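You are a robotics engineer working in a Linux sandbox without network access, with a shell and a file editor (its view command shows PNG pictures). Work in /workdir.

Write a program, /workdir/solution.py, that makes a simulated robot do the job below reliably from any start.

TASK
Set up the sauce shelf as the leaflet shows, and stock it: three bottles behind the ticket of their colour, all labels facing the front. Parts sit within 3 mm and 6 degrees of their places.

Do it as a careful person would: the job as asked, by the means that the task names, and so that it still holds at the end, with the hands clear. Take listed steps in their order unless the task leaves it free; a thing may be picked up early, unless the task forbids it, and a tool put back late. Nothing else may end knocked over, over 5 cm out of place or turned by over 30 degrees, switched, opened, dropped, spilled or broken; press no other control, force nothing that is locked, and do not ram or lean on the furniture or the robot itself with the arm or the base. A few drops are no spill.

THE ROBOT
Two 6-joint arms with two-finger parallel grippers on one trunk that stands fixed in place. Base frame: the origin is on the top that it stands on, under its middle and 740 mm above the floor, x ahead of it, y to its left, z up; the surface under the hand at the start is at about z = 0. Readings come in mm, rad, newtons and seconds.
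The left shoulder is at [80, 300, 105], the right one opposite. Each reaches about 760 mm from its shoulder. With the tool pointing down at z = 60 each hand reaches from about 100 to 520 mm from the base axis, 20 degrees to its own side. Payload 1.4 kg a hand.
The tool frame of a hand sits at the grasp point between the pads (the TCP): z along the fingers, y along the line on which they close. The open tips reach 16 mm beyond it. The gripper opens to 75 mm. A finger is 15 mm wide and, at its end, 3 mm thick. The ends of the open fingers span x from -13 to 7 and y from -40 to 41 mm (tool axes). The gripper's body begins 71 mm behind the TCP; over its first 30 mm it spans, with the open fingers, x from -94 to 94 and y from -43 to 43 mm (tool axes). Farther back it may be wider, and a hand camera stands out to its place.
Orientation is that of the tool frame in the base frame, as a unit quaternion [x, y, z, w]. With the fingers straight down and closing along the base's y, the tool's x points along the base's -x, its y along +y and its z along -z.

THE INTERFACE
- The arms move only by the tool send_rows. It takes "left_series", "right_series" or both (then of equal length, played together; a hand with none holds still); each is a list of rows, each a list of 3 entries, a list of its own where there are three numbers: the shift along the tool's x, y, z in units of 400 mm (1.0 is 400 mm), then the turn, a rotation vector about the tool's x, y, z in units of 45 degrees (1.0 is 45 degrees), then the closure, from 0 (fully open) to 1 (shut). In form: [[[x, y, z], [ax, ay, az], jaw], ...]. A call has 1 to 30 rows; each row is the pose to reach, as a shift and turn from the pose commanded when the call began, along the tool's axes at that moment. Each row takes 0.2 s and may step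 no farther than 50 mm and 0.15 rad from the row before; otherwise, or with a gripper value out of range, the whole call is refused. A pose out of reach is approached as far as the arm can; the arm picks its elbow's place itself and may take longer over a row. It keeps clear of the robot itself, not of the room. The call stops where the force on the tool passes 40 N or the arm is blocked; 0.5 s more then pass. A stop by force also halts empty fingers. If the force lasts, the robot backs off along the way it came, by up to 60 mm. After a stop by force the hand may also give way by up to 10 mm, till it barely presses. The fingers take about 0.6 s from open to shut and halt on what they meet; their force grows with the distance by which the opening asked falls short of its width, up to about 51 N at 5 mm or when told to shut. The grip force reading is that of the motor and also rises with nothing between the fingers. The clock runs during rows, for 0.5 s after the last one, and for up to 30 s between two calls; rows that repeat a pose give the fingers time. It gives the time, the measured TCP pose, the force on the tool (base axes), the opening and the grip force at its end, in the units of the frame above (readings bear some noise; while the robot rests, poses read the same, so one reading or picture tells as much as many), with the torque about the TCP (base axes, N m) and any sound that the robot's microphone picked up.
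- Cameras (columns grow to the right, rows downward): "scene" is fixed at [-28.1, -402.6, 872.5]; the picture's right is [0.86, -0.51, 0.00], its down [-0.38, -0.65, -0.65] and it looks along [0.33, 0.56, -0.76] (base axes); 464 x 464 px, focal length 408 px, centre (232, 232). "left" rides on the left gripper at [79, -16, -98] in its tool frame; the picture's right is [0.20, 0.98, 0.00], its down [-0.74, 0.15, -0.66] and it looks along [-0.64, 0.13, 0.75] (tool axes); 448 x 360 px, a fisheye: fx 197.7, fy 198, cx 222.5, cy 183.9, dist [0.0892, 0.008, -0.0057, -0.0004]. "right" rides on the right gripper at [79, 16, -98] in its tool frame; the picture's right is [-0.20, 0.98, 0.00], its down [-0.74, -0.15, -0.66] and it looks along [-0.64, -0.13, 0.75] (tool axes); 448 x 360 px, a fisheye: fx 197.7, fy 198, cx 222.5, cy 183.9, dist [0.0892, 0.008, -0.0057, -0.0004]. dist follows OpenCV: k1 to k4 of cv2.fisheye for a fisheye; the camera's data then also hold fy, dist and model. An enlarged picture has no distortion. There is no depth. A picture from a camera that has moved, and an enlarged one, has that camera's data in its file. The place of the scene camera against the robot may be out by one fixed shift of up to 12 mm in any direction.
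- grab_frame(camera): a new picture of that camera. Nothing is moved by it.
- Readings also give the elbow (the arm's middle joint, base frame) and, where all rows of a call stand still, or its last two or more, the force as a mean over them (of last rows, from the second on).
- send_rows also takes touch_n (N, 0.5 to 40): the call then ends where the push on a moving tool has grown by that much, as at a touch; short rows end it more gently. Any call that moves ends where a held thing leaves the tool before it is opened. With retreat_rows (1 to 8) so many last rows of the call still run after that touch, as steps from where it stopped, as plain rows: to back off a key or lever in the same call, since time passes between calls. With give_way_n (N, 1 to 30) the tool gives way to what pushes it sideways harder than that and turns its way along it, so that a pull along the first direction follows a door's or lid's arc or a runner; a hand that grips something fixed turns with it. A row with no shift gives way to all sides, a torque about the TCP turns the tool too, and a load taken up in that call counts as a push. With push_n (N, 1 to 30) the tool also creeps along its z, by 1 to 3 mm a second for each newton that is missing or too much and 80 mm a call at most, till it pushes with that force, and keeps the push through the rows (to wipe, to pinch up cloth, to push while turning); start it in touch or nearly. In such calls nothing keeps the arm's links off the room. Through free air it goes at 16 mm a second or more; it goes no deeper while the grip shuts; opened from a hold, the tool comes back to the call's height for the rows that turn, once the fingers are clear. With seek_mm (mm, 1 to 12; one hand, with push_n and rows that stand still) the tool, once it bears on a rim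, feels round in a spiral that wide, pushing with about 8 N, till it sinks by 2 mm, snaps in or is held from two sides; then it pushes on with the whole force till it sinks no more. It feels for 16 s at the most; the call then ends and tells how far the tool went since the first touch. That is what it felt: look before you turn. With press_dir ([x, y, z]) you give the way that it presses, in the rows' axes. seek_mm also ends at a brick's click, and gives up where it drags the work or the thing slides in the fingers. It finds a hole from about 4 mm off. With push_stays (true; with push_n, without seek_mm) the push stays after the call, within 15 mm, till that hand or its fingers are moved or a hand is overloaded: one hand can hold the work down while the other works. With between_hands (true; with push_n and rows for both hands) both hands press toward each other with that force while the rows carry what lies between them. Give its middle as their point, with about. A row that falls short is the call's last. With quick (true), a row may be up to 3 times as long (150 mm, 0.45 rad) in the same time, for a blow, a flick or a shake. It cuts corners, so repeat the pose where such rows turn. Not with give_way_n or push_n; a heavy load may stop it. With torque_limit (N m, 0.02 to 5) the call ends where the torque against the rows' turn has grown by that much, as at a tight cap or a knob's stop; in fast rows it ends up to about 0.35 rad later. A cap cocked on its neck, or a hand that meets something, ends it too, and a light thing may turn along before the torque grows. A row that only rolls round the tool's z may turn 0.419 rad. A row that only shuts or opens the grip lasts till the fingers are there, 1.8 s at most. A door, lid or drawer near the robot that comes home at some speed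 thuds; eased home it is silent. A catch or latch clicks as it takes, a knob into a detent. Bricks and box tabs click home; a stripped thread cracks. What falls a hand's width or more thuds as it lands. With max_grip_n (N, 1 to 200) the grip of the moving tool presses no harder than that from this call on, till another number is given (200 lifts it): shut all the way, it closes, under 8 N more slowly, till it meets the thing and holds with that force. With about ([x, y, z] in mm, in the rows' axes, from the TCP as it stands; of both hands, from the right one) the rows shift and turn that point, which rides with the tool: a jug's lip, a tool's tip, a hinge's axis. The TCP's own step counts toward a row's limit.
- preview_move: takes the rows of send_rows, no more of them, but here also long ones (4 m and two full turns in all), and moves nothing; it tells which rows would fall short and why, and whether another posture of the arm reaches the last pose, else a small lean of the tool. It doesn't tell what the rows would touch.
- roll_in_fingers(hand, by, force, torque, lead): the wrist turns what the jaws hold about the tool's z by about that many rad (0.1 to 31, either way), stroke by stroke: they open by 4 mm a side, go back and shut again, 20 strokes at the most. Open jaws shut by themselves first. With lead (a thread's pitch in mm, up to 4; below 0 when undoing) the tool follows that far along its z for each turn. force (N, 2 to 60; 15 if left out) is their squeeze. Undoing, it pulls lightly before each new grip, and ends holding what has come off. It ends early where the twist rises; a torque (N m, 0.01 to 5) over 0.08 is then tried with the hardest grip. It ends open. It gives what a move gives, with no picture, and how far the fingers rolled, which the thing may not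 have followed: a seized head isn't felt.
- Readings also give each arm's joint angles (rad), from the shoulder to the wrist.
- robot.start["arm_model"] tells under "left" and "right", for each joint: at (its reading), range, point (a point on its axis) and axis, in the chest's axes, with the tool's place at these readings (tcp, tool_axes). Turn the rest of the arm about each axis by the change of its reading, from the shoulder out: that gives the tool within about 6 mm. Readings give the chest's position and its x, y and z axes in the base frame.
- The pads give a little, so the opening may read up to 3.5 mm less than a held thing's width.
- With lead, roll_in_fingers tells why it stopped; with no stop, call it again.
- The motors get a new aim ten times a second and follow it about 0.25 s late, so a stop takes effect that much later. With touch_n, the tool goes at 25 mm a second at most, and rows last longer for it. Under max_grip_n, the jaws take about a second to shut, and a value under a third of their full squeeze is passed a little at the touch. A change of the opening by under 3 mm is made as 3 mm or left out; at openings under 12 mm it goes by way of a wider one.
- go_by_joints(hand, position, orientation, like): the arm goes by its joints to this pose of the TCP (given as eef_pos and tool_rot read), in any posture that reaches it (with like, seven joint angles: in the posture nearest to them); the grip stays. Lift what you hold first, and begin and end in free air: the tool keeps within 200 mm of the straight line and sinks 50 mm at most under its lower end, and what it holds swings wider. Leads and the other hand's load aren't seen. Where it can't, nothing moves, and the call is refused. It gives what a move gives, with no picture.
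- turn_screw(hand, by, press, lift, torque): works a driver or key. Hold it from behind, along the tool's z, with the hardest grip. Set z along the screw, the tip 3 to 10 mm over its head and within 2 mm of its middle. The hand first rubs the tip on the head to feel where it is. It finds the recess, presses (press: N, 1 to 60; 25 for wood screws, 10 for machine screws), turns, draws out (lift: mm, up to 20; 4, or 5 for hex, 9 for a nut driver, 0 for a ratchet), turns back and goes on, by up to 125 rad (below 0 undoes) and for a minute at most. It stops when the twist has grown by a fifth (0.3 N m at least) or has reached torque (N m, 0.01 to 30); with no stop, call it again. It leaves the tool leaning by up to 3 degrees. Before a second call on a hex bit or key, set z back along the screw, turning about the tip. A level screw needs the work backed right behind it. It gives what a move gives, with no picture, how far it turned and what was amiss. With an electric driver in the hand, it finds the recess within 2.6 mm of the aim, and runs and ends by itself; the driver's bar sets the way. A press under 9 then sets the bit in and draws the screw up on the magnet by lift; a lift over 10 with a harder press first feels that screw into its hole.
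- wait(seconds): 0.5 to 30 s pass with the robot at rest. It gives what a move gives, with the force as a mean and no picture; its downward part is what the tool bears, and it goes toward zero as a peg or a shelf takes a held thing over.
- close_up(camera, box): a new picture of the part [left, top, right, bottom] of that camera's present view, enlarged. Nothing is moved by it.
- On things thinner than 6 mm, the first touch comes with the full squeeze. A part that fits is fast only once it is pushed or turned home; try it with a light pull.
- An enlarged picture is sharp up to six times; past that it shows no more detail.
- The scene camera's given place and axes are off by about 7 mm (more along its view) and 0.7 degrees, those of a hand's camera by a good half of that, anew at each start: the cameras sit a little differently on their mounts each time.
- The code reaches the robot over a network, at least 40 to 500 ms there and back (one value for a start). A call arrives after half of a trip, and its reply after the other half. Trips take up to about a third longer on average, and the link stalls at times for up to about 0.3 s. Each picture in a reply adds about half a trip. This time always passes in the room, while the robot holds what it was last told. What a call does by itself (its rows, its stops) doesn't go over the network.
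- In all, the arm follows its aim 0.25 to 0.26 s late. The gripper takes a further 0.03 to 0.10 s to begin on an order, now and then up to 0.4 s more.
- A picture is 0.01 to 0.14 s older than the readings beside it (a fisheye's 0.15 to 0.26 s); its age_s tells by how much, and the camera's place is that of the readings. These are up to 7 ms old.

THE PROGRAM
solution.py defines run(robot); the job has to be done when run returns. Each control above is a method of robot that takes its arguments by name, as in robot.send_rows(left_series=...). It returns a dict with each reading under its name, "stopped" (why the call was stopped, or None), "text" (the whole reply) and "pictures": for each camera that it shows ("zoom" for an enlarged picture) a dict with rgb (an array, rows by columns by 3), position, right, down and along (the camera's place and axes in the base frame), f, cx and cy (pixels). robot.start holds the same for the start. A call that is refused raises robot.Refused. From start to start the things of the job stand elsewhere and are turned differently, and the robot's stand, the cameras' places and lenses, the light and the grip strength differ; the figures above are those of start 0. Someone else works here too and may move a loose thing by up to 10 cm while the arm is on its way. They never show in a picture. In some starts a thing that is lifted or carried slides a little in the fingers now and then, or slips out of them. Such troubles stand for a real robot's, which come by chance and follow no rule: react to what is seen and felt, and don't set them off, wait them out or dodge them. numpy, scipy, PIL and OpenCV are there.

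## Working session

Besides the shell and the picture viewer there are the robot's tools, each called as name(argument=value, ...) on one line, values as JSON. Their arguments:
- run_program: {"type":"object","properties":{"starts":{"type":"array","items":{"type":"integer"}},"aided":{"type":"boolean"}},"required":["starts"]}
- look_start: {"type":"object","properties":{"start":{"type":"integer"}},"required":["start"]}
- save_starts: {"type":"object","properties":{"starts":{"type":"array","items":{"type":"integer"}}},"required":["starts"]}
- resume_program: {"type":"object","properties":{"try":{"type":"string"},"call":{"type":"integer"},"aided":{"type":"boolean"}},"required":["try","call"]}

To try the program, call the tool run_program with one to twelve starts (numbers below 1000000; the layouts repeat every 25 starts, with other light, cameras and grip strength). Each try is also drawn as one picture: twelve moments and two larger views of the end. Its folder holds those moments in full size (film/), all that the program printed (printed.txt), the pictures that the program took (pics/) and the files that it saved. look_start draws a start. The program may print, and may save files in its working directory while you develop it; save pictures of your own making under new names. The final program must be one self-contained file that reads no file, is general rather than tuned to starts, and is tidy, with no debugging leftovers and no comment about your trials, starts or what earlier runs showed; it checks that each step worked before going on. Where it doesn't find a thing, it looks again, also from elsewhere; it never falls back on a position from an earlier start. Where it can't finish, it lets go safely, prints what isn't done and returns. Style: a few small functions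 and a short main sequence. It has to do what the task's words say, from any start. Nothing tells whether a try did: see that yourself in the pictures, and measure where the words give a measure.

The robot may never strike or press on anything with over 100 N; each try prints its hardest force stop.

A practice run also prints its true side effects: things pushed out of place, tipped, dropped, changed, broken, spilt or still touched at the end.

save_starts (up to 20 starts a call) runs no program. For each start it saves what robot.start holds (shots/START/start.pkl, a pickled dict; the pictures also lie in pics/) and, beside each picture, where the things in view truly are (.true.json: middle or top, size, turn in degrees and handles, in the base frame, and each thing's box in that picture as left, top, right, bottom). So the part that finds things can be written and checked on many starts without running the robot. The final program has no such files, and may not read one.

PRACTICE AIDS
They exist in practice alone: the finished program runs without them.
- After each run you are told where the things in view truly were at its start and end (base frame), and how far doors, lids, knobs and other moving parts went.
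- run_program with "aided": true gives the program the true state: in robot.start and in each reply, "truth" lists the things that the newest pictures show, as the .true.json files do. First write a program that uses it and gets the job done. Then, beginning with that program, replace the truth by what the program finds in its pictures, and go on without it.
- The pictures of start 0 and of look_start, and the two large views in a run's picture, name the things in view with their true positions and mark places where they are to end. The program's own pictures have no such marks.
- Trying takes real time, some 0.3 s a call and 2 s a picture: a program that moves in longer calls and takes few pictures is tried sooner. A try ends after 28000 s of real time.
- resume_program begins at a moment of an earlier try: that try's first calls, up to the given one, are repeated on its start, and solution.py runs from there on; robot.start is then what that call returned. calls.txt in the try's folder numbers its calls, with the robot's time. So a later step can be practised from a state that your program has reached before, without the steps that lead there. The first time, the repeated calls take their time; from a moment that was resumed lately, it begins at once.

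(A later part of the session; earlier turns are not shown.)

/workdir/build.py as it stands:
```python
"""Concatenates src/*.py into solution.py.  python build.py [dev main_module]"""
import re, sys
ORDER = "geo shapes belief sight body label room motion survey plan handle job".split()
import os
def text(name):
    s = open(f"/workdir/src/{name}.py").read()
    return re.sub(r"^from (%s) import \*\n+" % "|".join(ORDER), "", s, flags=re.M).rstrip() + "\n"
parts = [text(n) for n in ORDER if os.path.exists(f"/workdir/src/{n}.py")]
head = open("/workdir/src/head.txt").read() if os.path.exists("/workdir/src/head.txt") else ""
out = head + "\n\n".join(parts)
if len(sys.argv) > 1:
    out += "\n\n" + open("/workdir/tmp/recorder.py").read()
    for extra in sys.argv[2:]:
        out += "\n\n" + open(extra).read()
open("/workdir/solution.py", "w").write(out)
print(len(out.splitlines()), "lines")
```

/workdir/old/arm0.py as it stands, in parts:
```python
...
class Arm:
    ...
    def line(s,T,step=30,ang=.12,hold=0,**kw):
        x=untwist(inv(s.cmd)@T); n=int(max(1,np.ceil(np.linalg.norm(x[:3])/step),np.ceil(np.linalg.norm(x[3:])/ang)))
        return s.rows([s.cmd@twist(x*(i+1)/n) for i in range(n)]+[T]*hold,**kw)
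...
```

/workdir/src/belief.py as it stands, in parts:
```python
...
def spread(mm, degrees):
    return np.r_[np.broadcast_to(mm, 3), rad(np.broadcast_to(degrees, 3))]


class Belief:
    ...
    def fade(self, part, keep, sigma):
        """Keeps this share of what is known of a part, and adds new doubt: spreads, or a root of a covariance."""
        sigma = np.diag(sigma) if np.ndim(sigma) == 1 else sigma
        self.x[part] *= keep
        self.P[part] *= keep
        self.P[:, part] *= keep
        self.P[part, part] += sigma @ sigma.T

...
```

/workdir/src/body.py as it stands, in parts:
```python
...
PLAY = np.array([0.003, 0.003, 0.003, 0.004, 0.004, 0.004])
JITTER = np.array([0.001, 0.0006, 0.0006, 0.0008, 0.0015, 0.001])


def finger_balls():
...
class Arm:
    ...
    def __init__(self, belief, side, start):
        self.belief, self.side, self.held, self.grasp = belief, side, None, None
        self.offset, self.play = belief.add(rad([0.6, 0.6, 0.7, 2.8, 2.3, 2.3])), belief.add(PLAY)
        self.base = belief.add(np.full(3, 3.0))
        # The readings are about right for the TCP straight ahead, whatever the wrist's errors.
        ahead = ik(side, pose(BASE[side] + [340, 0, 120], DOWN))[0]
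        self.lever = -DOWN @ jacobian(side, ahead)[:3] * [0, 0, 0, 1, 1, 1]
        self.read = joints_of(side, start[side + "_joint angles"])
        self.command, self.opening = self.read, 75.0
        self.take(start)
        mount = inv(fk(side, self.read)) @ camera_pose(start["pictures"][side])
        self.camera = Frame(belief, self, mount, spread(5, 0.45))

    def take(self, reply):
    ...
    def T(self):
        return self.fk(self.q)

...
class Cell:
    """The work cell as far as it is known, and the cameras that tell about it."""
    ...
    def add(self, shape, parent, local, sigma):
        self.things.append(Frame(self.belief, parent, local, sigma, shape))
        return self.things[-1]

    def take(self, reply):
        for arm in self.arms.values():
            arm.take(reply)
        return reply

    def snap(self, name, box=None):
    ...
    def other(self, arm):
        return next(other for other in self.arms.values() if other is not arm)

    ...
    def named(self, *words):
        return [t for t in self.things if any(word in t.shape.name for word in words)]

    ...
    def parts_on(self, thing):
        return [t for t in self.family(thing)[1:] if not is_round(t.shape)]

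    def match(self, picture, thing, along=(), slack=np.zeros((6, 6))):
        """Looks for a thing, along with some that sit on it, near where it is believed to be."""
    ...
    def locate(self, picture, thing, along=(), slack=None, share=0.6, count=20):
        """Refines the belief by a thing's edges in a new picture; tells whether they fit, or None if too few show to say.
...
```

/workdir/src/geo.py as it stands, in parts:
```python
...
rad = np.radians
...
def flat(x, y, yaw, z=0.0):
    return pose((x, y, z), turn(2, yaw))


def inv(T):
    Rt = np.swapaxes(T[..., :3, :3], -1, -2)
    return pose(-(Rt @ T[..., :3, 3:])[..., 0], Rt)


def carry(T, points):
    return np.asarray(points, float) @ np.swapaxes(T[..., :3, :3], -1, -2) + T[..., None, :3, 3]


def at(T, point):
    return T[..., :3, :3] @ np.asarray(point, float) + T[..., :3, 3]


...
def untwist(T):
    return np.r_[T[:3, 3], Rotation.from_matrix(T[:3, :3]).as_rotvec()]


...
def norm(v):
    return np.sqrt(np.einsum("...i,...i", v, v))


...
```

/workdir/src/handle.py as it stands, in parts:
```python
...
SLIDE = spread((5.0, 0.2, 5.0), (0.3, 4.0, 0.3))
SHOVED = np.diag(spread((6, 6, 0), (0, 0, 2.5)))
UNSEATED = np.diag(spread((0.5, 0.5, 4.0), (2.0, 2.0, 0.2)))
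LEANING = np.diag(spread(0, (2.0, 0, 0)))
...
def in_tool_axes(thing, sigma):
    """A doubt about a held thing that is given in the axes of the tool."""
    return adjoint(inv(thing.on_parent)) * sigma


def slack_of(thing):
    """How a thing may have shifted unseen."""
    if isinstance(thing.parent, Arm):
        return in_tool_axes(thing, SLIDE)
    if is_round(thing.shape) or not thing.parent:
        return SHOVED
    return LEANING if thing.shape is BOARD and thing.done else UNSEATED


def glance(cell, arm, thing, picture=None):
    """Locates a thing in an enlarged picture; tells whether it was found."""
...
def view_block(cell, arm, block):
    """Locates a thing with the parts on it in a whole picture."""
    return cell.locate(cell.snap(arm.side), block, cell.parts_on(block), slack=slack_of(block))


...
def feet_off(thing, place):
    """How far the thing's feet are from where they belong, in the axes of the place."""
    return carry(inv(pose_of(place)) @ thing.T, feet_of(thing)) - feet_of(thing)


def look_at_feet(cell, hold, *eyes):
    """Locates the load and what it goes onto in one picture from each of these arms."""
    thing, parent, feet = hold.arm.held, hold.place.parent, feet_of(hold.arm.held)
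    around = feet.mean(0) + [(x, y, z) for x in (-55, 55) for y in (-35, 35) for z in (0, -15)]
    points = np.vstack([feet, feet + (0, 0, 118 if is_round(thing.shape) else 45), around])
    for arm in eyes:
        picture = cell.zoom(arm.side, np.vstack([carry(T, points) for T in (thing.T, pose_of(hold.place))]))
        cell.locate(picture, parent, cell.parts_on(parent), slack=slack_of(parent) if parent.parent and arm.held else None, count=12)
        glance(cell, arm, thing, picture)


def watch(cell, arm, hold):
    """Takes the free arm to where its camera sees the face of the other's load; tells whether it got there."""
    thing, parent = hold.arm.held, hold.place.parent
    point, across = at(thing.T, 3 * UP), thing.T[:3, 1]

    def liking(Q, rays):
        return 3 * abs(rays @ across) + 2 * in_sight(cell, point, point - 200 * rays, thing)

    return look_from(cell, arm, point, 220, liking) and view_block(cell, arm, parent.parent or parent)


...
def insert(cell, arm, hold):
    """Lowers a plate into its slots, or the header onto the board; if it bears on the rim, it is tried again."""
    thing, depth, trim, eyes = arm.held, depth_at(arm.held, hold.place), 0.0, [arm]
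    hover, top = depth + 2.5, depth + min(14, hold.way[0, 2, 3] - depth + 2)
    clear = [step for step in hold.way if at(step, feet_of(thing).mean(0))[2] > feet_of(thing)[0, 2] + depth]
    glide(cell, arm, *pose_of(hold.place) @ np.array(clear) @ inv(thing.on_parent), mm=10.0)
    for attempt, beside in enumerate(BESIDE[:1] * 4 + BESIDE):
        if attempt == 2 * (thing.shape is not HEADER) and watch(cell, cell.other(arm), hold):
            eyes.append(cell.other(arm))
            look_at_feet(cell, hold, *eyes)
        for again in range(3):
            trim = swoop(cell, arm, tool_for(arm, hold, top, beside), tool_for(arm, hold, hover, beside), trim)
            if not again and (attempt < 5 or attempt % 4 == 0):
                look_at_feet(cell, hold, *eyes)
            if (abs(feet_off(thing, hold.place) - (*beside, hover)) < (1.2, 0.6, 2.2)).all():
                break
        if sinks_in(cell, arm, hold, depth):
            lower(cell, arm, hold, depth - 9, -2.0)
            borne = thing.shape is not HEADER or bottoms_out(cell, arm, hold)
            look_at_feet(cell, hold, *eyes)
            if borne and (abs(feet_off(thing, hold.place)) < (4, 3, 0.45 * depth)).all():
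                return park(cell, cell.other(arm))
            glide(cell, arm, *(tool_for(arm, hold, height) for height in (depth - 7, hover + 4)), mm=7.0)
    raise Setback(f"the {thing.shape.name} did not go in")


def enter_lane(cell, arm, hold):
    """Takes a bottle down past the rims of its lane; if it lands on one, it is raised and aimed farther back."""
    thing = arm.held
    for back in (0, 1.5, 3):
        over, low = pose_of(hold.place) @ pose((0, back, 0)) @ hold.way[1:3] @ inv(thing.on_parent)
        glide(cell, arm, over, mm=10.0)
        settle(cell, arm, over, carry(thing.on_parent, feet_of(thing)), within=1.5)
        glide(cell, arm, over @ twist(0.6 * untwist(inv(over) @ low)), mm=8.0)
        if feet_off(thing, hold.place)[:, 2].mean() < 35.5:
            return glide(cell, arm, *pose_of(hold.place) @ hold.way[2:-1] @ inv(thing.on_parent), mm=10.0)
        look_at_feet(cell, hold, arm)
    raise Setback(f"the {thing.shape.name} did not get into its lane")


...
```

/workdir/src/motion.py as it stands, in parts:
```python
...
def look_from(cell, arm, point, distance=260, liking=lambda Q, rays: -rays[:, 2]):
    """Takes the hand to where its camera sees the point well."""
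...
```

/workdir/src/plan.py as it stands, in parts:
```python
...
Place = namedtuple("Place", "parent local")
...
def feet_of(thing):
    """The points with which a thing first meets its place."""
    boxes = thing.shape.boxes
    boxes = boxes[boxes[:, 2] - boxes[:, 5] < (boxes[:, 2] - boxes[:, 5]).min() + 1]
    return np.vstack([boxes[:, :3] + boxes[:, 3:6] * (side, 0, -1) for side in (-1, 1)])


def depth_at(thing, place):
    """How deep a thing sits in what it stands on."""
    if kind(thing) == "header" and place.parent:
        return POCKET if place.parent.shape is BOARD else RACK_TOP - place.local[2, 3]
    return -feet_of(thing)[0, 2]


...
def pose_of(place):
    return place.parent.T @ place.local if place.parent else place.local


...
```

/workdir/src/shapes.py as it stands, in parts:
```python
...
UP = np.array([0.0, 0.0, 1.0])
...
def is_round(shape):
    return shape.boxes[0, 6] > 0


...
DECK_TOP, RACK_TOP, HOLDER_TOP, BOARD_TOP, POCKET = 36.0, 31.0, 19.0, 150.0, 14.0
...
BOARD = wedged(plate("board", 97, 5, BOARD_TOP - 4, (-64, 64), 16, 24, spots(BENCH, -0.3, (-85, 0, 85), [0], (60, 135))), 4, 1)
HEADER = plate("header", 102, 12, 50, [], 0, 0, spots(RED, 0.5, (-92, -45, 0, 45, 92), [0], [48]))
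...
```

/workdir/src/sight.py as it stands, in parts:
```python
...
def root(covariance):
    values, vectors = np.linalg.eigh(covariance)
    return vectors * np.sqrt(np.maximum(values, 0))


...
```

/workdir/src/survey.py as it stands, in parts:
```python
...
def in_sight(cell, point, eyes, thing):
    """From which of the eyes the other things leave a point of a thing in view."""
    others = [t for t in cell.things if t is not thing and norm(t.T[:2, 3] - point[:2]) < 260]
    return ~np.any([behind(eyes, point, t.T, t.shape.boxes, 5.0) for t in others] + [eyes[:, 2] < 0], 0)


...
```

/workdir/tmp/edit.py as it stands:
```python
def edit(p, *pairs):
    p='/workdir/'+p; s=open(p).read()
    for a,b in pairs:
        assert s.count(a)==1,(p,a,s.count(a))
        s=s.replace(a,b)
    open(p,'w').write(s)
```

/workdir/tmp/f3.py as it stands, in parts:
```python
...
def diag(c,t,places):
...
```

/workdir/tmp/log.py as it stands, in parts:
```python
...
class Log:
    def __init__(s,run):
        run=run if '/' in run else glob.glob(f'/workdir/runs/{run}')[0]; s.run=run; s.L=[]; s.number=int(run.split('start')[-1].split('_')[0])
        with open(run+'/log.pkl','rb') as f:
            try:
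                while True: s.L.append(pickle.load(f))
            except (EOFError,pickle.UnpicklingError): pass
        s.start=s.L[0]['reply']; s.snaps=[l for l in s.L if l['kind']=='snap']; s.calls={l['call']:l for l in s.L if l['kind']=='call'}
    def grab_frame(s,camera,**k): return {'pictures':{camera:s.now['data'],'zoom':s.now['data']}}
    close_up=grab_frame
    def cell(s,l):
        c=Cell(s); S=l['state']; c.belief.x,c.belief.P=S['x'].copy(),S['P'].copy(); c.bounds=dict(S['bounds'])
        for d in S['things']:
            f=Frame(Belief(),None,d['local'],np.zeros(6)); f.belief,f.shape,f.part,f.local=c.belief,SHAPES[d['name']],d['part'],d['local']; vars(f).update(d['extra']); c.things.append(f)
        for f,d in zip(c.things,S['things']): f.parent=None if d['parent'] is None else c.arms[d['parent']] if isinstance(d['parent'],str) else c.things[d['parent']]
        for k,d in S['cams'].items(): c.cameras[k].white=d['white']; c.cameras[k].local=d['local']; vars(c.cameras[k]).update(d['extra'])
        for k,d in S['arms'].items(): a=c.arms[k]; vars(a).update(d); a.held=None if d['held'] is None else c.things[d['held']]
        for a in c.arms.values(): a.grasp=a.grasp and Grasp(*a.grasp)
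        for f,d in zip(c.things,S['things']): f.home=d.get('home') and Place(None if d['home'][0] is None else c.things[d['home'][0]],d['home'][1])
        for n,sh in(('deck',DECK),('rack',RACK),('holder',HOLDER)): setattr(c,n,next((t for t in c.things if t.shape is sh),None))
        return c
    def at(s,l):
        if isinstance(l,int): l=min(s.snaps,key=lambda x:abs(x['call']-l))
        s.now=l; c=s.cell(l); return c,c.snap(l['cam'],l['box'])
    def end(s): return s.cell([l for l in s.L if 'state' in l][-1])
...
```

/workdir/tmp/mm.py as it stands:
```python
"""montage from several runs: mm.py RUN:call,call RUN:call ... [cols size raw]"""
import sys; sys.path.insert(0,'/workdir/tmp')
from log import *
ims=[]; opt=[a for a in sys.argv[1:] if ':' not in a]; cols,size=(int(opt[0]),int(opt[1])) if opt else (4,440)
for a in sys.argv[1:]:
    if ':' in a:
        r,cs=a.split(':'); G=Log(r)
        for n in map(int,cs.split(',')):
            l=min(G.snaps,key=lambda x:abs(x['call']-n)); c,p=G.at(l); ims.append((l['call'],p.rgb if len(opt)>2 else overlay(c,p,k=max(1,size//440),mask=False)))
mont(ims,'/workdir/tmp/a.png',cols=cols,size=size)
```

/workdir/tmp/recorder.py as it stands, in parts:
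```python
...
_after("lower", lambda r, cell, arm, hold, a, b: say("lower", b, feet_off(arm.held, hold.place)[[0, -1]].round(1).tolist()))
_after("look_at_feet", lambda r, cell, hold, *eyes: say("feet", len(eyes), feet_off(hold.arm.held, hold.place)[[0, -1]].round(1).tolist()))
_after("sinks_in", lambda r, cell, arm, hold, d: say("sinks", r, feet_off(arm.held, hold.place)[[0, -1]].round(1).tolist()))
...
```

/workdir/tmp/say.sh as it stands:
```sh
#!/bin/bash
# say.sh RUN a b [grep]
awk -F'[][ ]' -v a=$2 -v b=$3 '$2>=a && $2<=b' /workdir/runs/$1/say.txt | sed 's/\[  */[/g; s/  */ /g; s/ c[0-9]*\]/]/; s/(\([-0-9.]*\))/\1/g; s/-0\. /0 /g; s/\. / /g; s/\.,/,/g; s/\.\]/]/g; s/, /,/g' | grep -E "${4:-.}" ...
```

```bash
cd /workdir; tmp/say.sh 031_start219 245 330 | head -70; tmp/say.sh 031_start215 258 300 | head -40; cat tmp/resume.py
```

```text
[249 492s] locate deck ok [(448,0.76)] [0.8 3.1 -1.2] [-0.2 0 0.3]
[249 492s] MARK
[249 492s] PLAN header [('r',1.0,([61,0,44]),80,12,([0,0])),('r',0.55,([61,0,44]),80,12,([-16,64]))]
[253 505s] locate board NO [(50,0.46),(50,0.46)] [0 0 0] [0 0 0]
[254 505s] locate deck NO [(50,0.49),(52,0.58)] [0 0 -0] [0 0 0]
[255 505s] locate header ok [(54,1.0),(55,1.0)] [-1.1 0.5 1.9] [0.2 0.8 0.1]
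[258 513s] locate deck ok [(279,0.8),(279,0.8)] [1.8 0.2 0.6] [0 -0.1 -0.2]
[259 513s] locate board ok [(36,0.71),(36,0.65)] [-0.3 2.5 -0.4] [-0.2 0.1 0.8]
[259 513s] locate header ok [(53,0.98),(53,0.98)] [-0.2 0 0.2] [0.1 0.1 0 ]
[260 513s] locate board ok [(78,0.92)] [0.4 -0.2 0 ] [0.3 -0.2 0 ]
[260 513s] locate header ok [(91,0.36),(90,0.61)] [0.3 0.1 -4.3] [0.8 -0.8 0.1]
[260 513s] feet 2 [[-1.2,-3.4,28.2],[-1.2,-4.8,29.8]]
[261 517s] swoop [[-1.1,-2.0,15.4],[-1.1,-0.7,14.7]] [-2 -1 -8 13 -6 1]
[262 517s] locate board NO [(32,0.33),(31,0.38)] [0 0 -0] [0 0 -0]
[262 517s] locate header ok [(45,0.6),(45,0.94)] [-1.1 -0.2 4.9] [-0.4 1.1 -0.1]
[263 517s] locate board ok [(78,0.94)] [0.6 0 0 ] [0 -0.1 0 ]
[263 517s] locate header ok [(68,0.78),(68,0.78)] [0.8 0.1 -6.4] [-0.3 -0.9 0.1]
[263 517s] feet 2 [[-1.6,-2.2,14.3],[-1.6,-0.8,12.8]]
[264 521s] swoop [[-0.1,0.4,12.8],[-0.1,0.1,13.3]] [-1 -6 -11 15 -5 6]
[265 524s] swoop [[-0.0,0.2,15.9],[-0.0,0.5,16.2]] [-1 -10 -4 9 -7 2]
[266 526s] lower 5.0 [[-1.1,5.3,15.0],[-1.1,4.8,12.4]]
[267 531s] sinks False [[0.3,6.6,13.7],[0.3,3.4,12.6]]
[268 534s] swoop [[1.6,2.2,15.4],[1.6,0.5,16.6]] [0 -7 -4 0 2 -2]
[269 534s] locate board NO [(35,0.53),(28,0.41)] [0 0 0] [0 0 -0]
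[269 534s] locate header ok [(48,0.99),(46,0.91)] [-0.6 0 5 ] [0 0.5 0 ]
[270 534s] locate board ok [(77,0.9)] [-0.6 -0.1 -0.4] [0 0.1 0 ]
[270 534s] locate header ok [(98,0.85),(65,0.85)] [2 3.2 -2.7] [-0.2 -0.5 -0.2]
[270 534s] feet 2 [[3.0,6.0,17.5],[2.9,2.9,18.8]]
[271 538s] swoop [[0.3,-0.1,17.3],[0.3,-0.5,16.5]] [1 -3 -15 14 2 9]
[272 540s] lower 5.0 [[-1.4,1.8,16.9],[-1.4,1.6,13.2]]
[273 546s] sinks False [[-1.5,2.6,18.9],[-1.6,0.7,15.3]]
[274 548s] swoop [[-1.2,-3.0,17.4],[-1.2,-1.6,17.2]] [-2 -2 -15 12 -1 5]
[275 548s] locate board NO [(37,0.4),(37,0.53)] [0 0 0] [0 0 0]
[275 548s] locate header ok [(47,1.0),(47,0.94)] [-0.3 0 0.4] [0 0.3 0 ]
[276 548s] locate board ok [(74,0.92)] [-0.1 -0.5 -1 ] [-0.1 0 0 ]
[276 548s] locate header ok [(66,0.83),(65,0.82)] [1.7 2.5 -2 ] [-0.2 -0.3 -0.1]
[276 548s] feet 2 [[0.1,-0.1,15.7],[0.1,0.4,15.8]]
[277 551s] lower 5.0 [[-1.5,3.8,17.1],[-1.5,4.1,13.9]]
[278 557s] sinks False [[-1.7,6.0,18.2],[-1.7,4.2,15.1]]
[279 560s] swoop [[-0.6,0.1,16.9],[-0.6,0.5,17.1]] [-2 -6 -6 4 -1 -1]
[280 560s] locate board NO [(30,0.41),(37,0.46)] [0 0 -0] [0 0 0]
[280 560s] locate header ok [(46,1.0),(46,1.0)] [-0.2 0 0.2] [0 0.1 0 ]
[281 560s] locate board ok [(78,0.95)] [0.3 0.7 1.1] [0.2 -0.1 0 ]
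[281 560s] locate header ok [(66,0.85),(66,0.85)] [1.2 1.5 -0.5] [0 -0.2 0 ]
[281 560s] feet 2 [[0.4,1.9,16.4],[0.4,1.7,16.9]]
[282 564s] swoop [[0.1,0.4,17.8],[0.1,0.8,17.5]] [0 -9 3 -1 -4 -3]
[283 566s] swoop [[1.0,0.0,15.4],[1.0,-0.3,15.7]] [1 -5 -6 1 -3 -4]
[284 568s] lower 5.0 [[-0.5,1.5,18.3],[-0.6,1.4,15.2]]
[285 573s] sinks False [[-0.5,5.5,17.0],[-0.5,2.9,14.5]]
[286 576s] swoop [[-1.2,1.0,22.4],[-1.3,0.7,20.4]] [1 -4 -2 14 -3 7]
[287 576s] locate board NO [(31,0.39),(34,0.29)] [0 0 -0] [0 0 0]
[287 576s] locate header ok [(52,0.99),(53,0.97)] [-0.1 0 0.2] [0 0.1 0 ]
[288 576s] locate board ok [(76,0.84)] [0.4 0.1 0.3] [0.1 0 -0.1]
[288 576s] locate header ok [(95,0.86),(94,0.86)] [0.6 0.7 -1.6] [0 -0.3 0 ]
[288 576s] feet 2 [[-0.8,1.8,20.7],[-0.8,1.3,19.3]]
[289 580s] swoop [[0.3,-0.2,14.8],[0.3,0.3,15.1]] [2 -5 -5 14 -5 -0]
[290 582s] lower 5.0 [[-1.7,-0.3,16.8],[-1.8,0.7,13.9]]
[291 587s] sinks False [[-2.2,3.5,16.9],[-2.2,1.7,14.4]]
[292 590s] swoop [[0.3,-3.0,14.8],[0.3,-1.9,15.6]] [-3 -10 4 2 -4 -1]
[293 593s] swoop [[3.8,0.8,16.2],[3.8,0.0,16.5]] [-1 -7 -1 2 -2 -1]
[294 596s] swoop [[1.0,-2.0,16.6],[1.0,-1.2,15.9]] [-3 -6 -8 13 -5 3]
[295 598s] lower 5.0 [[0.5,1.8,17.6],[0.4,2.0,13.9]]
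[296 603s] sinks False [[1.2,4.9,17.4],[1.2,2.8,14.1]]
[297 606s] swoop [[-1.1,3.1,16.2],[-1.1,1.5,16.6]] [-1 -6 -8 11 1 3]
[298 608s] swoop [[-2.2,0.7,17.7],[-2.2,0.6,17.9]] [0 -6 -1 4 2 -1]
[299 611s] swoop [[-2.8,-0.8,17.3],[-2.8,-0.3,16.5]] [0 -6 -5 13 -2 4]
[300 613s] lower 5.0 [[-3.9,1.3,17.6],[-3.9,1.6,13.7]]
[301 619s] sinks False [[-3.4,4.1,19.3],[-3.5,2.3,15.2]]
[302 621s] swoop [[0.0,-1.8,17.0],[0.0,-0.5,17.5]] [0 -9 7 -4 -8 3]
[303 624s] swoop [[-0.3,3.1,18.3],[-0.3,2.0,17.4]] [0 -4 -2 11 -2 4]
[258 439s] locate board ok [(136,0.66),(136,0.71)] [0 0.6 0.6] [-0.8 0 -0.3]
[258 439s] SITS board [0 0.4 0.4 -0.8 0 -0.2]
[260 444s] locate deck ok [(186,0.82),(186,0.82)] [0 -3.3 2.6] [-0.4 0.4 0.4]
[261 444s] locate board ok [(104,0.9),(104,0.9)] [-0.6 -0.3 0.1] [0.1 -0.1 0 ]
[261 444s] CHECK board [-0.3 0.3 0.4 -0.7 0 -0.2]
[261 444s] MARK
[261 444s] PLAN header [('l',0.49,([-90,0,49]),30,12,([0,50])),('l',0.67,([-90,0,49]),30,12,([16,38]))]
[264 454s] locate rack ok [(213,0.77),(215,0.73)] [-5 -0.4 -0.4] [-0.3 0.6 0.3]
[265 454s] locate header ok [(44,0.97),(44,0.97)] [-0.3 0.1 0.3] [0.3 0.1 0 ]
[269 460s] HELD gap 11.5 [-0.7 -0.5 -2.1 0.2 0 -0.1]
[274 474s] locate board NO [(0,0.0),(0,0.0)] [0 0 -0] [0 0 0]
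[275 474s] locate deck ok [(134,0.89),(132,0.91)] [-3.2 1 -0.8] [0.2 0.3 -0.1]
[276 474s] locate header ok [(50,1.0),(52,0.99)] [-0.4 -0.3 -0.3] [-0.5 0.5 -0.1]
[279 482s] locate deck ok [(387,0.61),(386,0.7)] [6.3 -6.8 0.9] [0 -0.3 0.2]
[280 482s] locate board ok [(28,0.82),(0,0.0)] [2.2 8.3 0.5] [0.9 -0.1 -0.1]
[280 482s] locate header ok [(55,0.99),(56,0.99)] [0.4 0 -0.1] [0 0.3 0 ]
[281 482s] locate board NO [(101,0.31)] [0 0 0] [0 0 -0]
[281 482s] locate header ok [(96,0.35),(96,0.91)] [-3.7 -3.9 3.6] [0.2 -0.3 -1 ]
[281 482s] feet 2 [[-7.1,10.0,30.2],[-7.1,7.9,30.2]]
[282 485s] swoop [[-0.0,0.5,18.7],[-0.0,0.1,18.7]] [6 4 5 -4 -7 -2]
[283 485s] locate board NO [(32,0.31),(31,0.32)] [0 0 0] [0 0 -0]
[283 485s] locate header ok [(55,0.7),(54,0.96)] [2.2 1 -4 ] [-0.2 0.7 0.6]
[284 485s] locate board NO [(54,0.58)] [0 0 0] [0 0 0]
[284 485s] locate header ok [(96,0.9),(96,0.93)] [0.1 -1.9 3 ] [-0.1 -0.8 0 ]
[284 485s] feet 2 [[2.3,-0.6,16.8],[2.3,1.3,16.8]]
[285 488s] swoop [[-0.7,-1.0,15.1],[-0.7,-0.6,15.6]] [4 -5 8 -5 -5 -2]
[286 491s] swoop [[1.3,0.5,17.1],[1.3,0.8,16.8]] [3 4 1 -3 -8 -2]
[287 493s] lower 5.0 [[-0.5,-1.4,15.2],[-0.6,-1.1,10.7]]
[288 498s] sinks True [[-4.9,-0.0,3.3],[-5.0,-1.0,1.4]]
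[289 500s] lower -2.0 [[-1.8,1.6,-4.2],[-1.8,0.6,-4.1]]
[290 501s] lower -12.0 [[0.0,1.7,-12.8],[0.0,0.8,-12.9]]
[291 503s] lower -2.0 [[-1.2,-0.1,-5.2],[-1.2,-1.0,-7.1]]
[291 503s] BORNE False
[292 503s] locate board ok [(28,0.75),(0,0.0)] [1.9 2.2 0.6] [0.2 -0.2 -0.1]
[292 503s] locate header ok [(55,0.83),(54,0.93)] [-2.5 1.1 3.2] [0.7 -1.2 0.2]
[293 503s] locate board NO [(33,0.22)] [0 0 -0] [0 0 -0]
[293 503s] locate header NO [(132,0.55),(132,0.54)] [0 0 0] [0 0 0]
[293 503s] feet 2 [[-2.6,1.9,-5.1],[-2.7,2.4,-1.9]]
[295 508s] swoop [[-0.4,0.1,15.5],[-0.4,0.9,15.4]] [1 2 -1 -1 -4 -7]
[296 508s] locate board ok [(28,0.93),(0,0.0)] [2.9 0.7 0.7] [0.4 -0.4 -0.4]
"""python tmp/resume.py RUN CALL [extra.py]: dev build that goes on from the mark at that call."""
import sys,pickle,base64,zlib,subprocess,glob,numpy as np
run=glob.glob(f'/workdir/runs/{sys.argv[1]}')[0]; L=[]
with open(run+'/log.pkl','rb') as f:
    try:
        while True: L.append(pickle.load(f))
    except (EOFError,pickle.UnpicklingError): pass
marks=[l for l in L if l['kind']=='mark']; print('marks',[l['call'] for l in marks])
m=[l for l in L if 'state' in l and l['call']==int(sys.argv[2])][-1]; start=dict(L[0]['reply']); start.pop('truth',None)
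start['pictures']={k:dict(p,rgb=np.zeros_like(p['rgb'])) for k,p in start['pictures'].items()}
blob=base64.b64encode(zlib.compress(pickle.dumps((start,m['state'],m['call'])))).decode()
open('/workdir/tmp/_resume.py','w').write(f'''
import base64 as _b, zlib as _z
def _restore(robot):
    start, S, _N[0] = _pk.loads(_z.decompress(_b.b64decode("{blob}")))
    class R:
        Refused = robot.Refused
        def __getattr__(s, n): return getattr(robot, n)
    r = R(); r.start = start; c = Cell(r)
    SH = {{s.name: s for s in [DECK, RACK, HOLDER, DIVIDER, FENCE, BOARD, HEADER, ANY_TICKET, *TICKETS.values(), *BOTTLES.values()]}}
    c.belief.x, c.belief.P, c.bounds = S["x"].copy(), S["P"].copy(), dict(S["bounds"])
    for d in S["things"]:
        f = Frame(Belief(), None, d["local"], np.zeros(6), SH[d["name"]]); f.belief, f.part = c.belief, d["part"]; vars(f).update(d["extra"]); c.things.append(f)
    for f, d in zip(c.things, S["things"]): f.parent = None if d["parent"] is None else c.arms[d["parent"]] if isinstance(d["parent"], str) else c.things[d["parent"]]
    for k, d in S["cams"].items(): c.cameras[k].white, c.cameras[k].local = d["white"], d["local"]
    for k, d in S["arms"].items(): a = c.arms[k]; vars(a).update(d); a.held = None if d["held"] is None else c.things[d["held"]]
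    for a in c.arms.values(): a.grasp = a.grasp and Grasp(*a.grasp)
    for f, d in zip(c.things, S["things"]): f.home = d.get("home") and Place(None if d["home"][0] is None else c.things[d["home"][0]], d["home"][1])
    c.deck, c.rack, c.holder = (next(t for t in c.things if t.shape is sh) for sh in (DECK, RACK, HOLDER))
    return c
def run(robot): set_up(_restore(robot))
run = _wrap(run)
''')
subprocess.run(['python','/workdir/build.py','dev','/workdir/tmp/_resume.py',*sys.argv[3:]])
```

```bash
cd /workdir; python tmp/mm.py 031_start219:258,259,260,263,269,270 3 520; cat tmp/g2_*.txt
```

```text
(no output)
```

View /workdir/tmp/a.png

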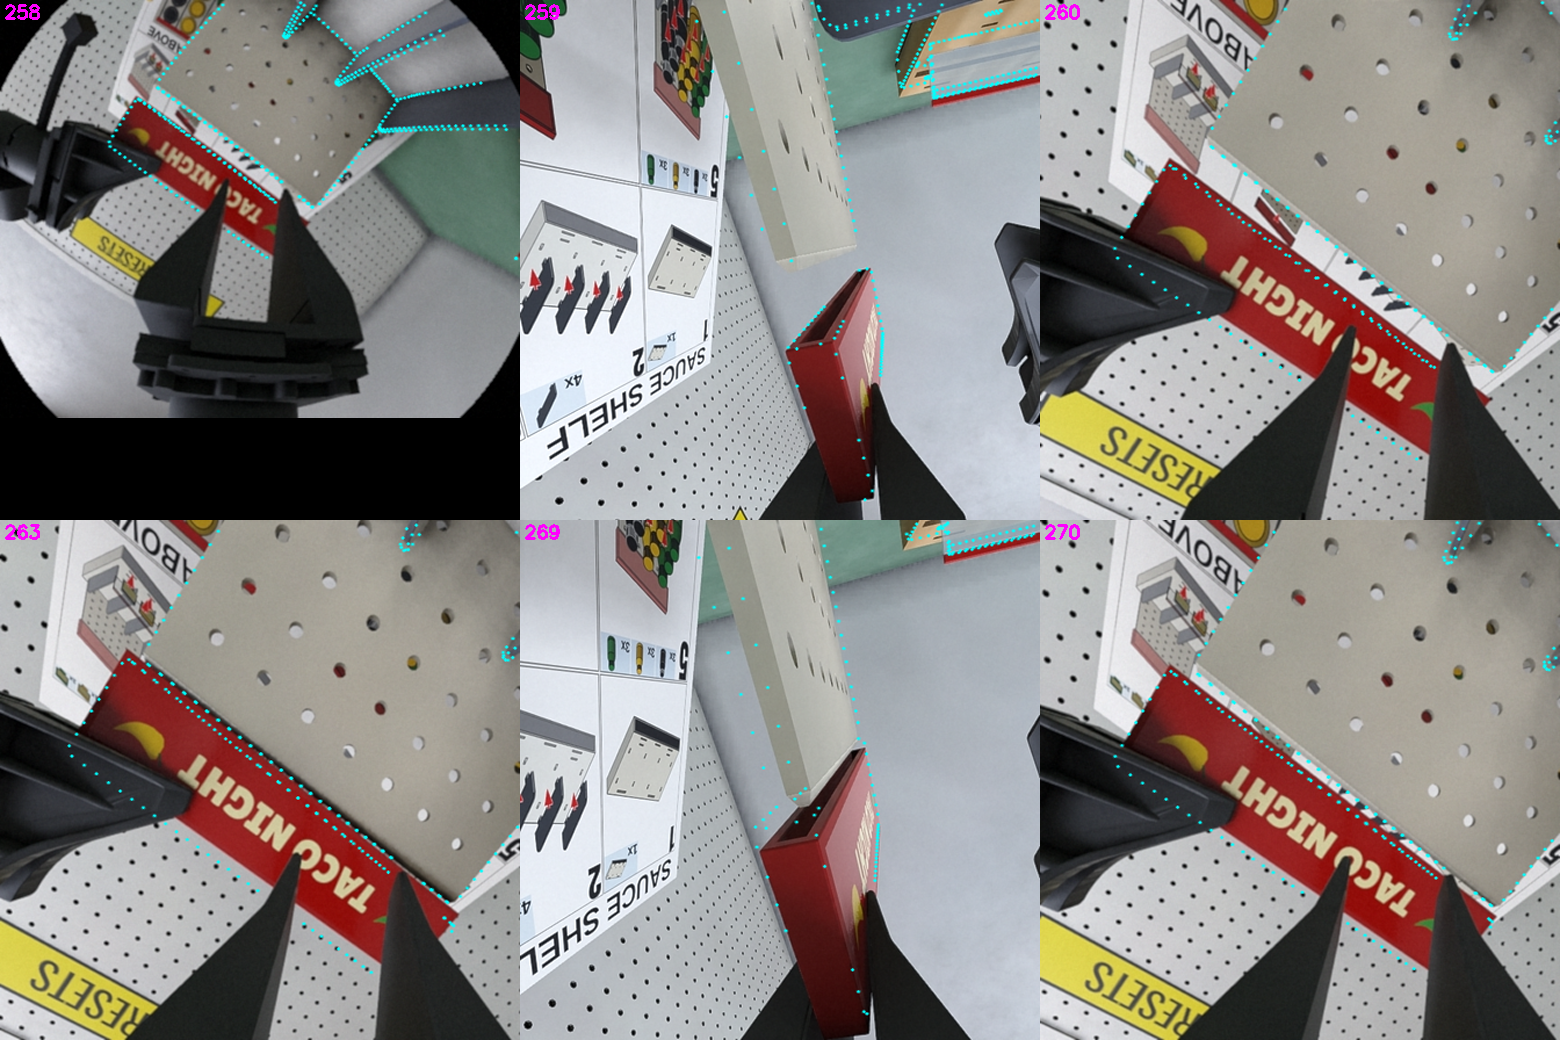

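```bash
cd /workdir; grep -n "slack\|LEANING\|SHOVED\|UNSEATED" src/*.py | cut -c1-170; cat tmp/g2_*.txt; cat tmp/edit.py
```

```text
src/body.py:174:    def match(self, picture, thing, along=(), slack=np.zeros((6, 6))):
src/body.py:177:        doubt = root(A @ self.belief.P @ A.T + np.diag(spread(0.5, 0.1) ** 2) + slack @ slack.T)
src/body.py:187:    def locate(self, picture, thing, along=(), slack=None, share=0.6, count=20):
src/body.py:190:        With slack, a root of a covariance, the thing may have shifted since it was last seen."""
src/body.py:192:        if slack is not None:
src/body.py:193:            shifted = self.match(picture, thing, along, slack)
src/body.py:198:        if slack is not None:
src/body.py:199:            thing.doubt(slack * (1.0 if self.belief.surprise(picture.camera, thing, *match[:3]) > 10 else 0.1))
src/handle.py:5:SHOVED = np.diag(spread((6, 6, 0), (0, 0, 2.5)))
src/handle.py:6:UNSEATED = np.diag(spread((0.5, 0.5, 4.0), (2.0, 2.0, 0.2)))
src/handle.py:7:LEANING = np.diag(spread(0, (2.0, 0, 0)))
src/handle.py:32:def slack_of(thing):
src/handle.py:37:        return SHOVED
src/handle.py:38:    return LEANING if thing.shape is BOARD and thing.done else UNSEATED
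src/handle.py:44:    found = cell.locate(picture, thing, slack=slack_of(thing), count=14)
src/handle.py:52:    return cell.locate(cell.snap(arm.side), block, cell.parts_on(block), slack=slack_of(block))
src/handle.py:157:        cell.locate(picture, parent, cell.parts_on(parent), slack=slack_of(parent) if parent.parent and arm.held else None, count=12)
src/job.py:210:        cell.locate(cell.snap(name), cell.deck, low, slack=slack_of(cell.deck))
src/job.py:268:                board.doubt(LEANING)
src/job.py:294:            cell.locate(picture, part, slack=slack_of(part), count=14)
/workdir/runs/031_start200 156
/workdir/runs/031_start203 276
/workdir/runs/031_start202 144
/workdir/runs/031_start205 348
def edit(p, *pairs):
    p='/workdir/'+p; s=open(p).read()
    for a,b in pairs:
        assert s.count(a)==1,(p,a,s.count(a))
        s=s.replace(a,b)
    open(p,'w').write(s)
```

```bash
cd /workdir; cat > tmp/e15a.py <<'EOF'
import sys; sys.path.insert(0,'tmp')
from edit import edit
edit('src/body.py',
('''JITTER = np.array([0.001, 0.0006, 0.0006, 0.0008, 0.0015, 0.001])
''','''JITTER = np.array([0.001, 0.0006, 0.0006, 0.0008, 0.0015, 0.001])
Slack = namedtuple("Slack", "part root")
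'''),
('''        self.base = belief.add(np.full(3, 3.0))
''','''        self.base, self.slack = belief.add(np.full(3, 3.0)), Slack(self.play, np.diag(3 * PLAY))
'''),
('''    def match(self, picture, thing, along=(), slack=np.zeros((6, 6))):''','''    def match(self, picture, thing, along=(), slack=None):'''),
('''        doubt = root(A @ self.belief.P @ A.T + np.diag(spread(0.5, 0.1) ** 2) + slack @ slack.T)
''','''        more = A[:, slack.part] @ slack.root if slack else np.zeros((6, 6))
        doubt = root(A @ self.belief.P @ A.T + np.diag(spread(0.5, 0.1) ** 2) + more @ more.T)
'''),
('''        With slack, a root of a covariance, the thing may have shifted since it was last seen."""''',
 '''        With slack, a part of the belief and a root of a covariance, that part may have shifted unseen."""'''),
('''        if slack is not None:
            shifted =''','''        if slack:
            shifted ='''),
('''        if slack is not None:
            thing.doubt(slack * (1.0 if self.belief.surprise(picture.camera, thing, *match[:3]) > 10 else 0.1))
''','''        if slack:
            surprise = self.belief.surprise(picture.camera, thing, *match[:3])
            self.belief.fade(slack.part, 1.0, slack.root * (1.0 if surprise > 10 else 0.1))
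'''))
edit('src/handle.py',
('''    if isinstance(thing.parent, Arm):
        return in_tool_axes(thing, SLIDE)
    if is_round(thing.shape) or not thing.parent:
        return SHOVED
    return LEANING if thing.shape is BOARD and thing.done else UNSEATED
''','''    if isinstance(thing.parent, Arm):
        return Slack(thing.part, in_tool_axes(thing, SLIDE))
    if is_round(thing.shape) or not thing.parent:
        return Slack(thing.part, SHOVED)
    return Slack(thing.part, LEANING if thing.shape is BOARD and thing.done else UNSEATED)
'''),
('''        cell.locate(picture, parent, cell.parts_on(parent), slack=slack_of(parent) if parent.parent and arm.held else None, count=12)
        glance(cell, arm, thing, picture)
''','''        cell.locate(picture, parent, cell.parts_on(parent), slack=arm.slack if parent.parent else None, count=12)
        if arm.held:
            glance(cell, arm, thing, picture)
        else:
            cell.locate(picture, thing, slack=hold.arm.slack, count=14)
'''),
('''def watch(cell, arm, hold):
    """Takes the free arm to where its camera sees the face of the other's load; tells whether it got there."""
    thing, parent = hold.arm.held, hold.place.parent
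    point, across = at(thing.T, 3 * UP), thing.T[:3, 1]

    def liking(Q, rays):
        return 3 * abs(rays @ across) + 2 * in_sight(cell, point, point - 200 * rays, thing)

    return look_from(cell, arm, point, 220, liking) and view_block(cell, arm, parent.parent or parent)
''','''def watch(cell, arm, hold, slant):
    """Takes the free arm to where its camera sees the face of the other's load at this slant; tells whether it does."""
    thing, block = hold.arm.held, hold.place.parent.parent or hold.place.parent
    point, axes = at(thing.T, 3 * UP), thing.T[:3, :2]

    def liking(Q, rays):
        return 4 * abs(rays @ axes) @ (np.sin(slant), np.cos(slant)) + 2 * in_sight(cell, point, point - 200 * rays, thing)

    return look_from(cell, arm, point, 220, liking) and cell.locate(cell.snap(arm.side), block, cell.parts_on(block), arm.slack)
'''),
('''        if attempt == 2 * (thing.shape is not HEADER) and watch(cell, cell.other(arm), hold):
            eyes.append(cell.other(arm))
            look_at_feet(cell, hold, *eyes)
''','''        for slant in (rad(60), 0) if attempt % 4 == 2 * (thing.shape is not HEADER) else ():
            eyes = [cell.other(arm), arm] if watch(cell, cell.other(arm), hold, slant) else [arm]
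            look_at_feet(cell, hold, *eyes)
'''))
EOF
python tmp/e15a.py; grep -n "def in_sight" -A14 src/*.py; grep -n "def find_again" -A30 src/survey.py
```

```text
src/survey.py:179:def in_sight(cell, point, eyes, thing):
src/survey.py-180-    """From which of the eyes the other things leave a point of a thing in view."""
src/survey.py-181-    others = [t for t in cell.things if t is not thing and norm(t.T[:2, 3] - point[:2]) < 260]
src/survey.py-182-    return ~np.any([behind(eyes, point, t.T, t.shape.boxes, 5.0) for t in others] + [eyes[:, 2] < 0], 0)
src/survey.py-183-
src/survey.py-184-
src/survey.py-185-def confirm_bottle(cell, picture, bottle):
src/survey.py-186-    """Keeps a bottle that may be there if a close look shows its cap, else forgets it."""
src/survey.py-187-    zoom = inspect(cell, picture, bottle, share=0.68)
src/survey.py-188-    twice = any(norm(other.T[:2, 3] - bottle.T[:2, 3]) < 48 for other in cell.named("bottle") if other is not bottle)
src/survey.py-189-    if zoom and not twice:
src/survey.py-190-        bottle.shape = BOTTLES[colour_at(zoom, bottle, np.outer(np.arange(94, 112, 2), UP))]
src/survey.py-191-    else:
src/survey.py-192-        cell.remove(bottle)
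src/survey.py-193-
237:def find_again(cell, thing):
238-    """Looks round where a thing stood on the bench and is no more."""
239-    was, pictures = thing.T, []
240-    overlook(cell, pictures, was[:2, 3] + [(0, 0), (40, 70), (40, -70)])
241-    if is_round(thing.shape):
242-        cell.remove(thing)
243-        return find_bottles(cell, pictures, was[:2, 3], 180)
244-    try:
245-        find_block(cell, pictures, thing, [0.0], on_bench(8, 3), was[:2, 3], 160, yaw_of(was) + rad(np.arange(-45, 46, 3)))
246-    except Setback:
247-        thing.put(None, was, on_bench(4, 2))
248-        raise
249-
250-
251-def map_clutter(cell, pictures):
252-    """Marks what else stands on the bench, in place of the cover over all that was unseen."""
253-    xs, ys = np.arange(90, 700, 15.0), np.arange(-600, 780, 15.0)
254-    points, views, bare = np.array(list(itertools.product(xs, ys, [0.0]))), 0.0, 0.0
255-    for picture in pictures:
256-        eye, uv = picture.T[:3, 3], picture.see(points)
257-        seen = picture.shows(uv) * ramp(eye[2] / norm(eye - points), 0.35, 0.9)
258-        for thing in cell.things:
259-            seen[seen > 0] *= ~behind(points[seen > 0], eye, thing.T, thing.shape.boxes, 8.0)
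260-        r, g, b = np.moveaxis(np.log(sample(picture.balanced(), uv) + 0.02), -1, 0)
261-        views, bare = views + seen, bare + seen * (abs(r - g + 0.28) < 0.2) * (abs(b - g + 0.195) < 0.155)
262-    clutter = np.where(views > 0.5, (bare < 0.45 * views) & ~taken_by(cell, 22)(points), ~taken_by(cell, 90)(points))
263-    clutter = cv2.morphologyEx(np.uint8(clutter.reshape(len(xs), -1)), cv2.MORPH_OPEN, np.ones((3, 3)))
264-    runs = [(x, np.flatnonzero(np.diff(np.r_[0, row, 0])).reshape(-1, 2)) for x, row in zip(xs, clutter)]
265-    cell.bounds["unseen"] = fixed(box((800, 0, 0), (810, 10, 10)),
266-                                  *(box((x - 10, ys[a] - 10, 0), (x + 10, ys[b - 1] + 10, 110)) for x, ends in runs for a, b in ends))
267-
```

```bash
cd /workdir; cat > tmp/e15b.py <<'EOF'
import sys; sys.path.insert(0,'tmp')
from edit import edit
s=open('src/handle.py').read()
a=s.index('def look_at_feet'); b=s.index('def watch')
s=s[:a]+'''def look_at_feet(cell, hold, watcher=None):
    """Locates the load and what it goes onto in one picture from its own hand, and in one from the watching hand."""
    arm, thing, parent, feet = hold.arm, hold.arm.held, hold.place.parent, feet_of(hold.arm.held)
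    around = feet.mean(0) + [(x, y, z) for x in (-55, 55) for y in (-35, 35) for z in (0, -15)]
    points = np.vstack([feet, feet + (0, 0, 118 if is_round(thing.shape) else 45), around])
    points = np.vstack([carry(T, points) for T in (thing.T, pose_of(hold.place))])
    own = cell.zoom(arm.side, points)
    glance(cell, arm, thing, own)
    if watcher:
        picture = cell.zoom(watcher.side, points)
        if cell.locate(picture, parent, cell.parts_on(parent), watcher.slack):
            cell.locate(picture, thing, slack=arm.slack, count=14)
    cell.locate(own, parent, cell.parts_on(parent), arm.slack if parent.parent else None, count=12)


'''+s[b:]
open('src/handle.py','w').write(s)
edit('src/handle.py',
('''    thing, depth, trim, eyes = arm.held, depth_at(arm.held, hold.place), 0.0, [arm]''','''    thing, depth, trim, watcher = arm.held, depth_at(arm.held, hold.place), 0.0, None'''),
('''            eyes = [cell.other(arm), arm] if watch(cell, cell.other(arm), hold, slant) else [arm]
            look_at_feet(cell, hold, *eyes)
''','''            watcher = cell.other(arm) if watch(cell, cell.other(arm), hold, slant) else None
            look_at_feet(cell, hold, watcher)
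'''),
('''                look_at_feet(cell, hold, *eyes)
            if (abs''','''                look_at_feet(cell, hold, watcher)
            if (abs'''),
('''            look_at_feet(cell, hold, *eyes)
            if borne''','''            look_at_feet(cell, hold, watcher)
            if borne'''),
('''        look_at_feet(cell, hold, arm)
    raise''','''        look_at_feet(cell, hold)
    raise'''),
('''            look_at_feet(cell, hold, arm)

''','''            look_at_feet(cell, hold)

'''))
EOF
python tmp/e15b.py; sed -i 's/_after("look_at_feet", lambda r, cell, hold, \*eyes: say("feet", len(eyes), /_after("look_at_feet", lambda r, cell, hold, w=None: say("feet", 1 + bool(w), /' tmp/recorder.py
cat > tmp/h3.py <<'EOF'
"""replay header insertions with the present look_at_feet: h3.py GLOB [v]"""
import sys; sys.path.insert(0,'/workdir/tmp')
from log import *
np.set_printoptions(precision=1,suppress=True,linewidth=200)
V=len(sys.argv)>2
_loc=Cell.locate; R=[]
def loc(s,p,t,*a,**k):
    before=inv(p.camera.T)@t.T; ok=_loc(s,p,t,*a,**k); e=untwist(inv(before)@inv(p.camera.T)@t.T); R.append(f"{t.shape.name[0]}{'+' if ok else '-' if ok is False else '?'}{norm(e[:3]):.0f}"); return ok
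Cell.locate=loc
def held(l):
    for a,d in l['state']['arms'].items():
        if d['held'] is not None and l['state']['things'][d['held']]['name']=='header': return a
for r in sorted(sum((glob.glob('/workdir/runs/'+g) for g in sys.argv[1].split(',')),[])):
    G=Log(r); I=[i for i,l in enumerate(G.L) if l['kind']=='snap' and held(l) and ('watch' in l['by'] or 'look_at_feet' in l['by'])]
    if not I: continue
    c=G.cell(G.L[I[0]]); arm=c.arms[held(G.L[I[0]])]; other=c.other(arm); board=c.named('board')[0]
    place=Place(board,flat(0,0,np.pi*(board.local[0,0]<0),BOARD_TOP-POCKET)); hold=namedtuple('H','arm place')(arm,place); looks=0; skip=None; line=[]
    for i in range(I[0],len(G.L)):
        l=G.L[i]
        if l['kind']=='call' and 'left_joint angles' in l['reply'] and l['name'] not in('grab_frame','close_up'): c.take(l['reply'])
        if l['kind']!='snap' or l is skip: continue
        if not held(l) or looks>7: break
        G.now=l
        if 'watch' in l['by']: c.locate(c.snap(other.side),c.deck,c.parts_on(c.deck),other.slack)
        elif 'look_at_feet' in l['by']:
            nxt=next(m for m in G.L[i+1:] if m['kind']=='snap'); two=nxt['cam']==other.side and 'look_at_feet' in nxt['by']; skip=nxt if two else None
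            def zoom(name,pts): G.now=l if name==arm.side else nxt; return c.snap(name,G.now['box'])
            c.zoom=zoom; look_at_feet(c,hold,other if two else None); looks+=1
            after=next(m for m in G.L[G.L.index(nxt) if False else i+1:] if 'state' in m and m is not skip)
            line.append(f"  {l['call']} {' '.join(R)} {feet_off(arm.held,place)[[0,-1]].round(1).tolist()}"); R.clear()
    print(r.split('/')[-1],looks); print('\n'.join(line if V else line[-1:]))
EOF
OMP_NUM_THREADS=1 python tmp/h3.py '031_start219,031_start215' v; cat tmp/g2_*.txt
```

```text
031_start215 8
  280 d+6 h+0 b+11 h-0 b+1 [[0.4, 3.5, 26.6], [0.4, 5.0, 25.8]]
  283 h+0 b-0 b+1 [[8.3, -8.9, 15.3], [8.3, -4.6, 14.1]]
  292 h+7 b-0 b+13 [[11.1, 1.1, -8.4], [10.9, 2.2, -0.6]]
  296 h+1 b-0 b+7 [[15.4, -1.6, 9.4], [15.3, 0.2, 14.7]]
  304 h+0 b-0 b+18 [[10.9, 3.3, -14.9], [10.9, 4.3, -10.4]]
  308 h+0 b?0 b+2 [[8.3, -0.7, 12.0], [8.3, -1.8, 15.1]]
  316 h+0 b-0 b+18 [[13.2, 3.5, -16.0], [13.1, 1.5, -9.8]]
  320 h+0 b-0 b+2 [[12.8, -2.2, 9.9], [12.7, -1.0, 15.7]]
031_start219 8
  259 d+2 h+0 b+0 h+7 b+11 [[1.1, -3.5, 23.7], [1.1, -0.9, 25.9]]
  262 h+0 b+0 h+2 b+2 [[0.2, -3.2, 13.9], [0.1, 2.7, 13.3]]
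  269 h+0 b+1 h+3 b+4 [[3.0, 0.4, 17.3], [3.0, 3.1, 18.7]]
  275 h+0 b+1 h+4 b+4 [[-1.0, -6.4, 15.6], [-1.1, 0.1, 15.6]]
  280 h+0 b+1 h+3 b+4 [[0.3, -4.9, 16.0], [0.2, 0.8, 16.7]]
  287 h+0 b+1 h+2 b+3 [[-1.0, -5.1, 20.5], [-1.0, 0.2, 19.2]]
  308 h+0 b+1 h+3 b+5 [[-0.3, -4.6, 15.2], [-0.4, 1.1, 15.8]]
  327 h+0 b+1 h+4 b+4 [[-1.4, -3.5, 15.0], [-1.5, 0.6, 16.4]]
/workdir/runs/031_start200 156
/workdir/runs/031_start203 276
/workdir/runs/031_start208 420
/workdir/runs/031_start213 528
/workdir/runs/031_start217 756
/workdir/runs/031_start202 144
/workdir/runs/031_start205 348
/workdir/runs/031_start209 576
/workdir/runs/031_start215 576
/workdir/runs/031_start219 576
```

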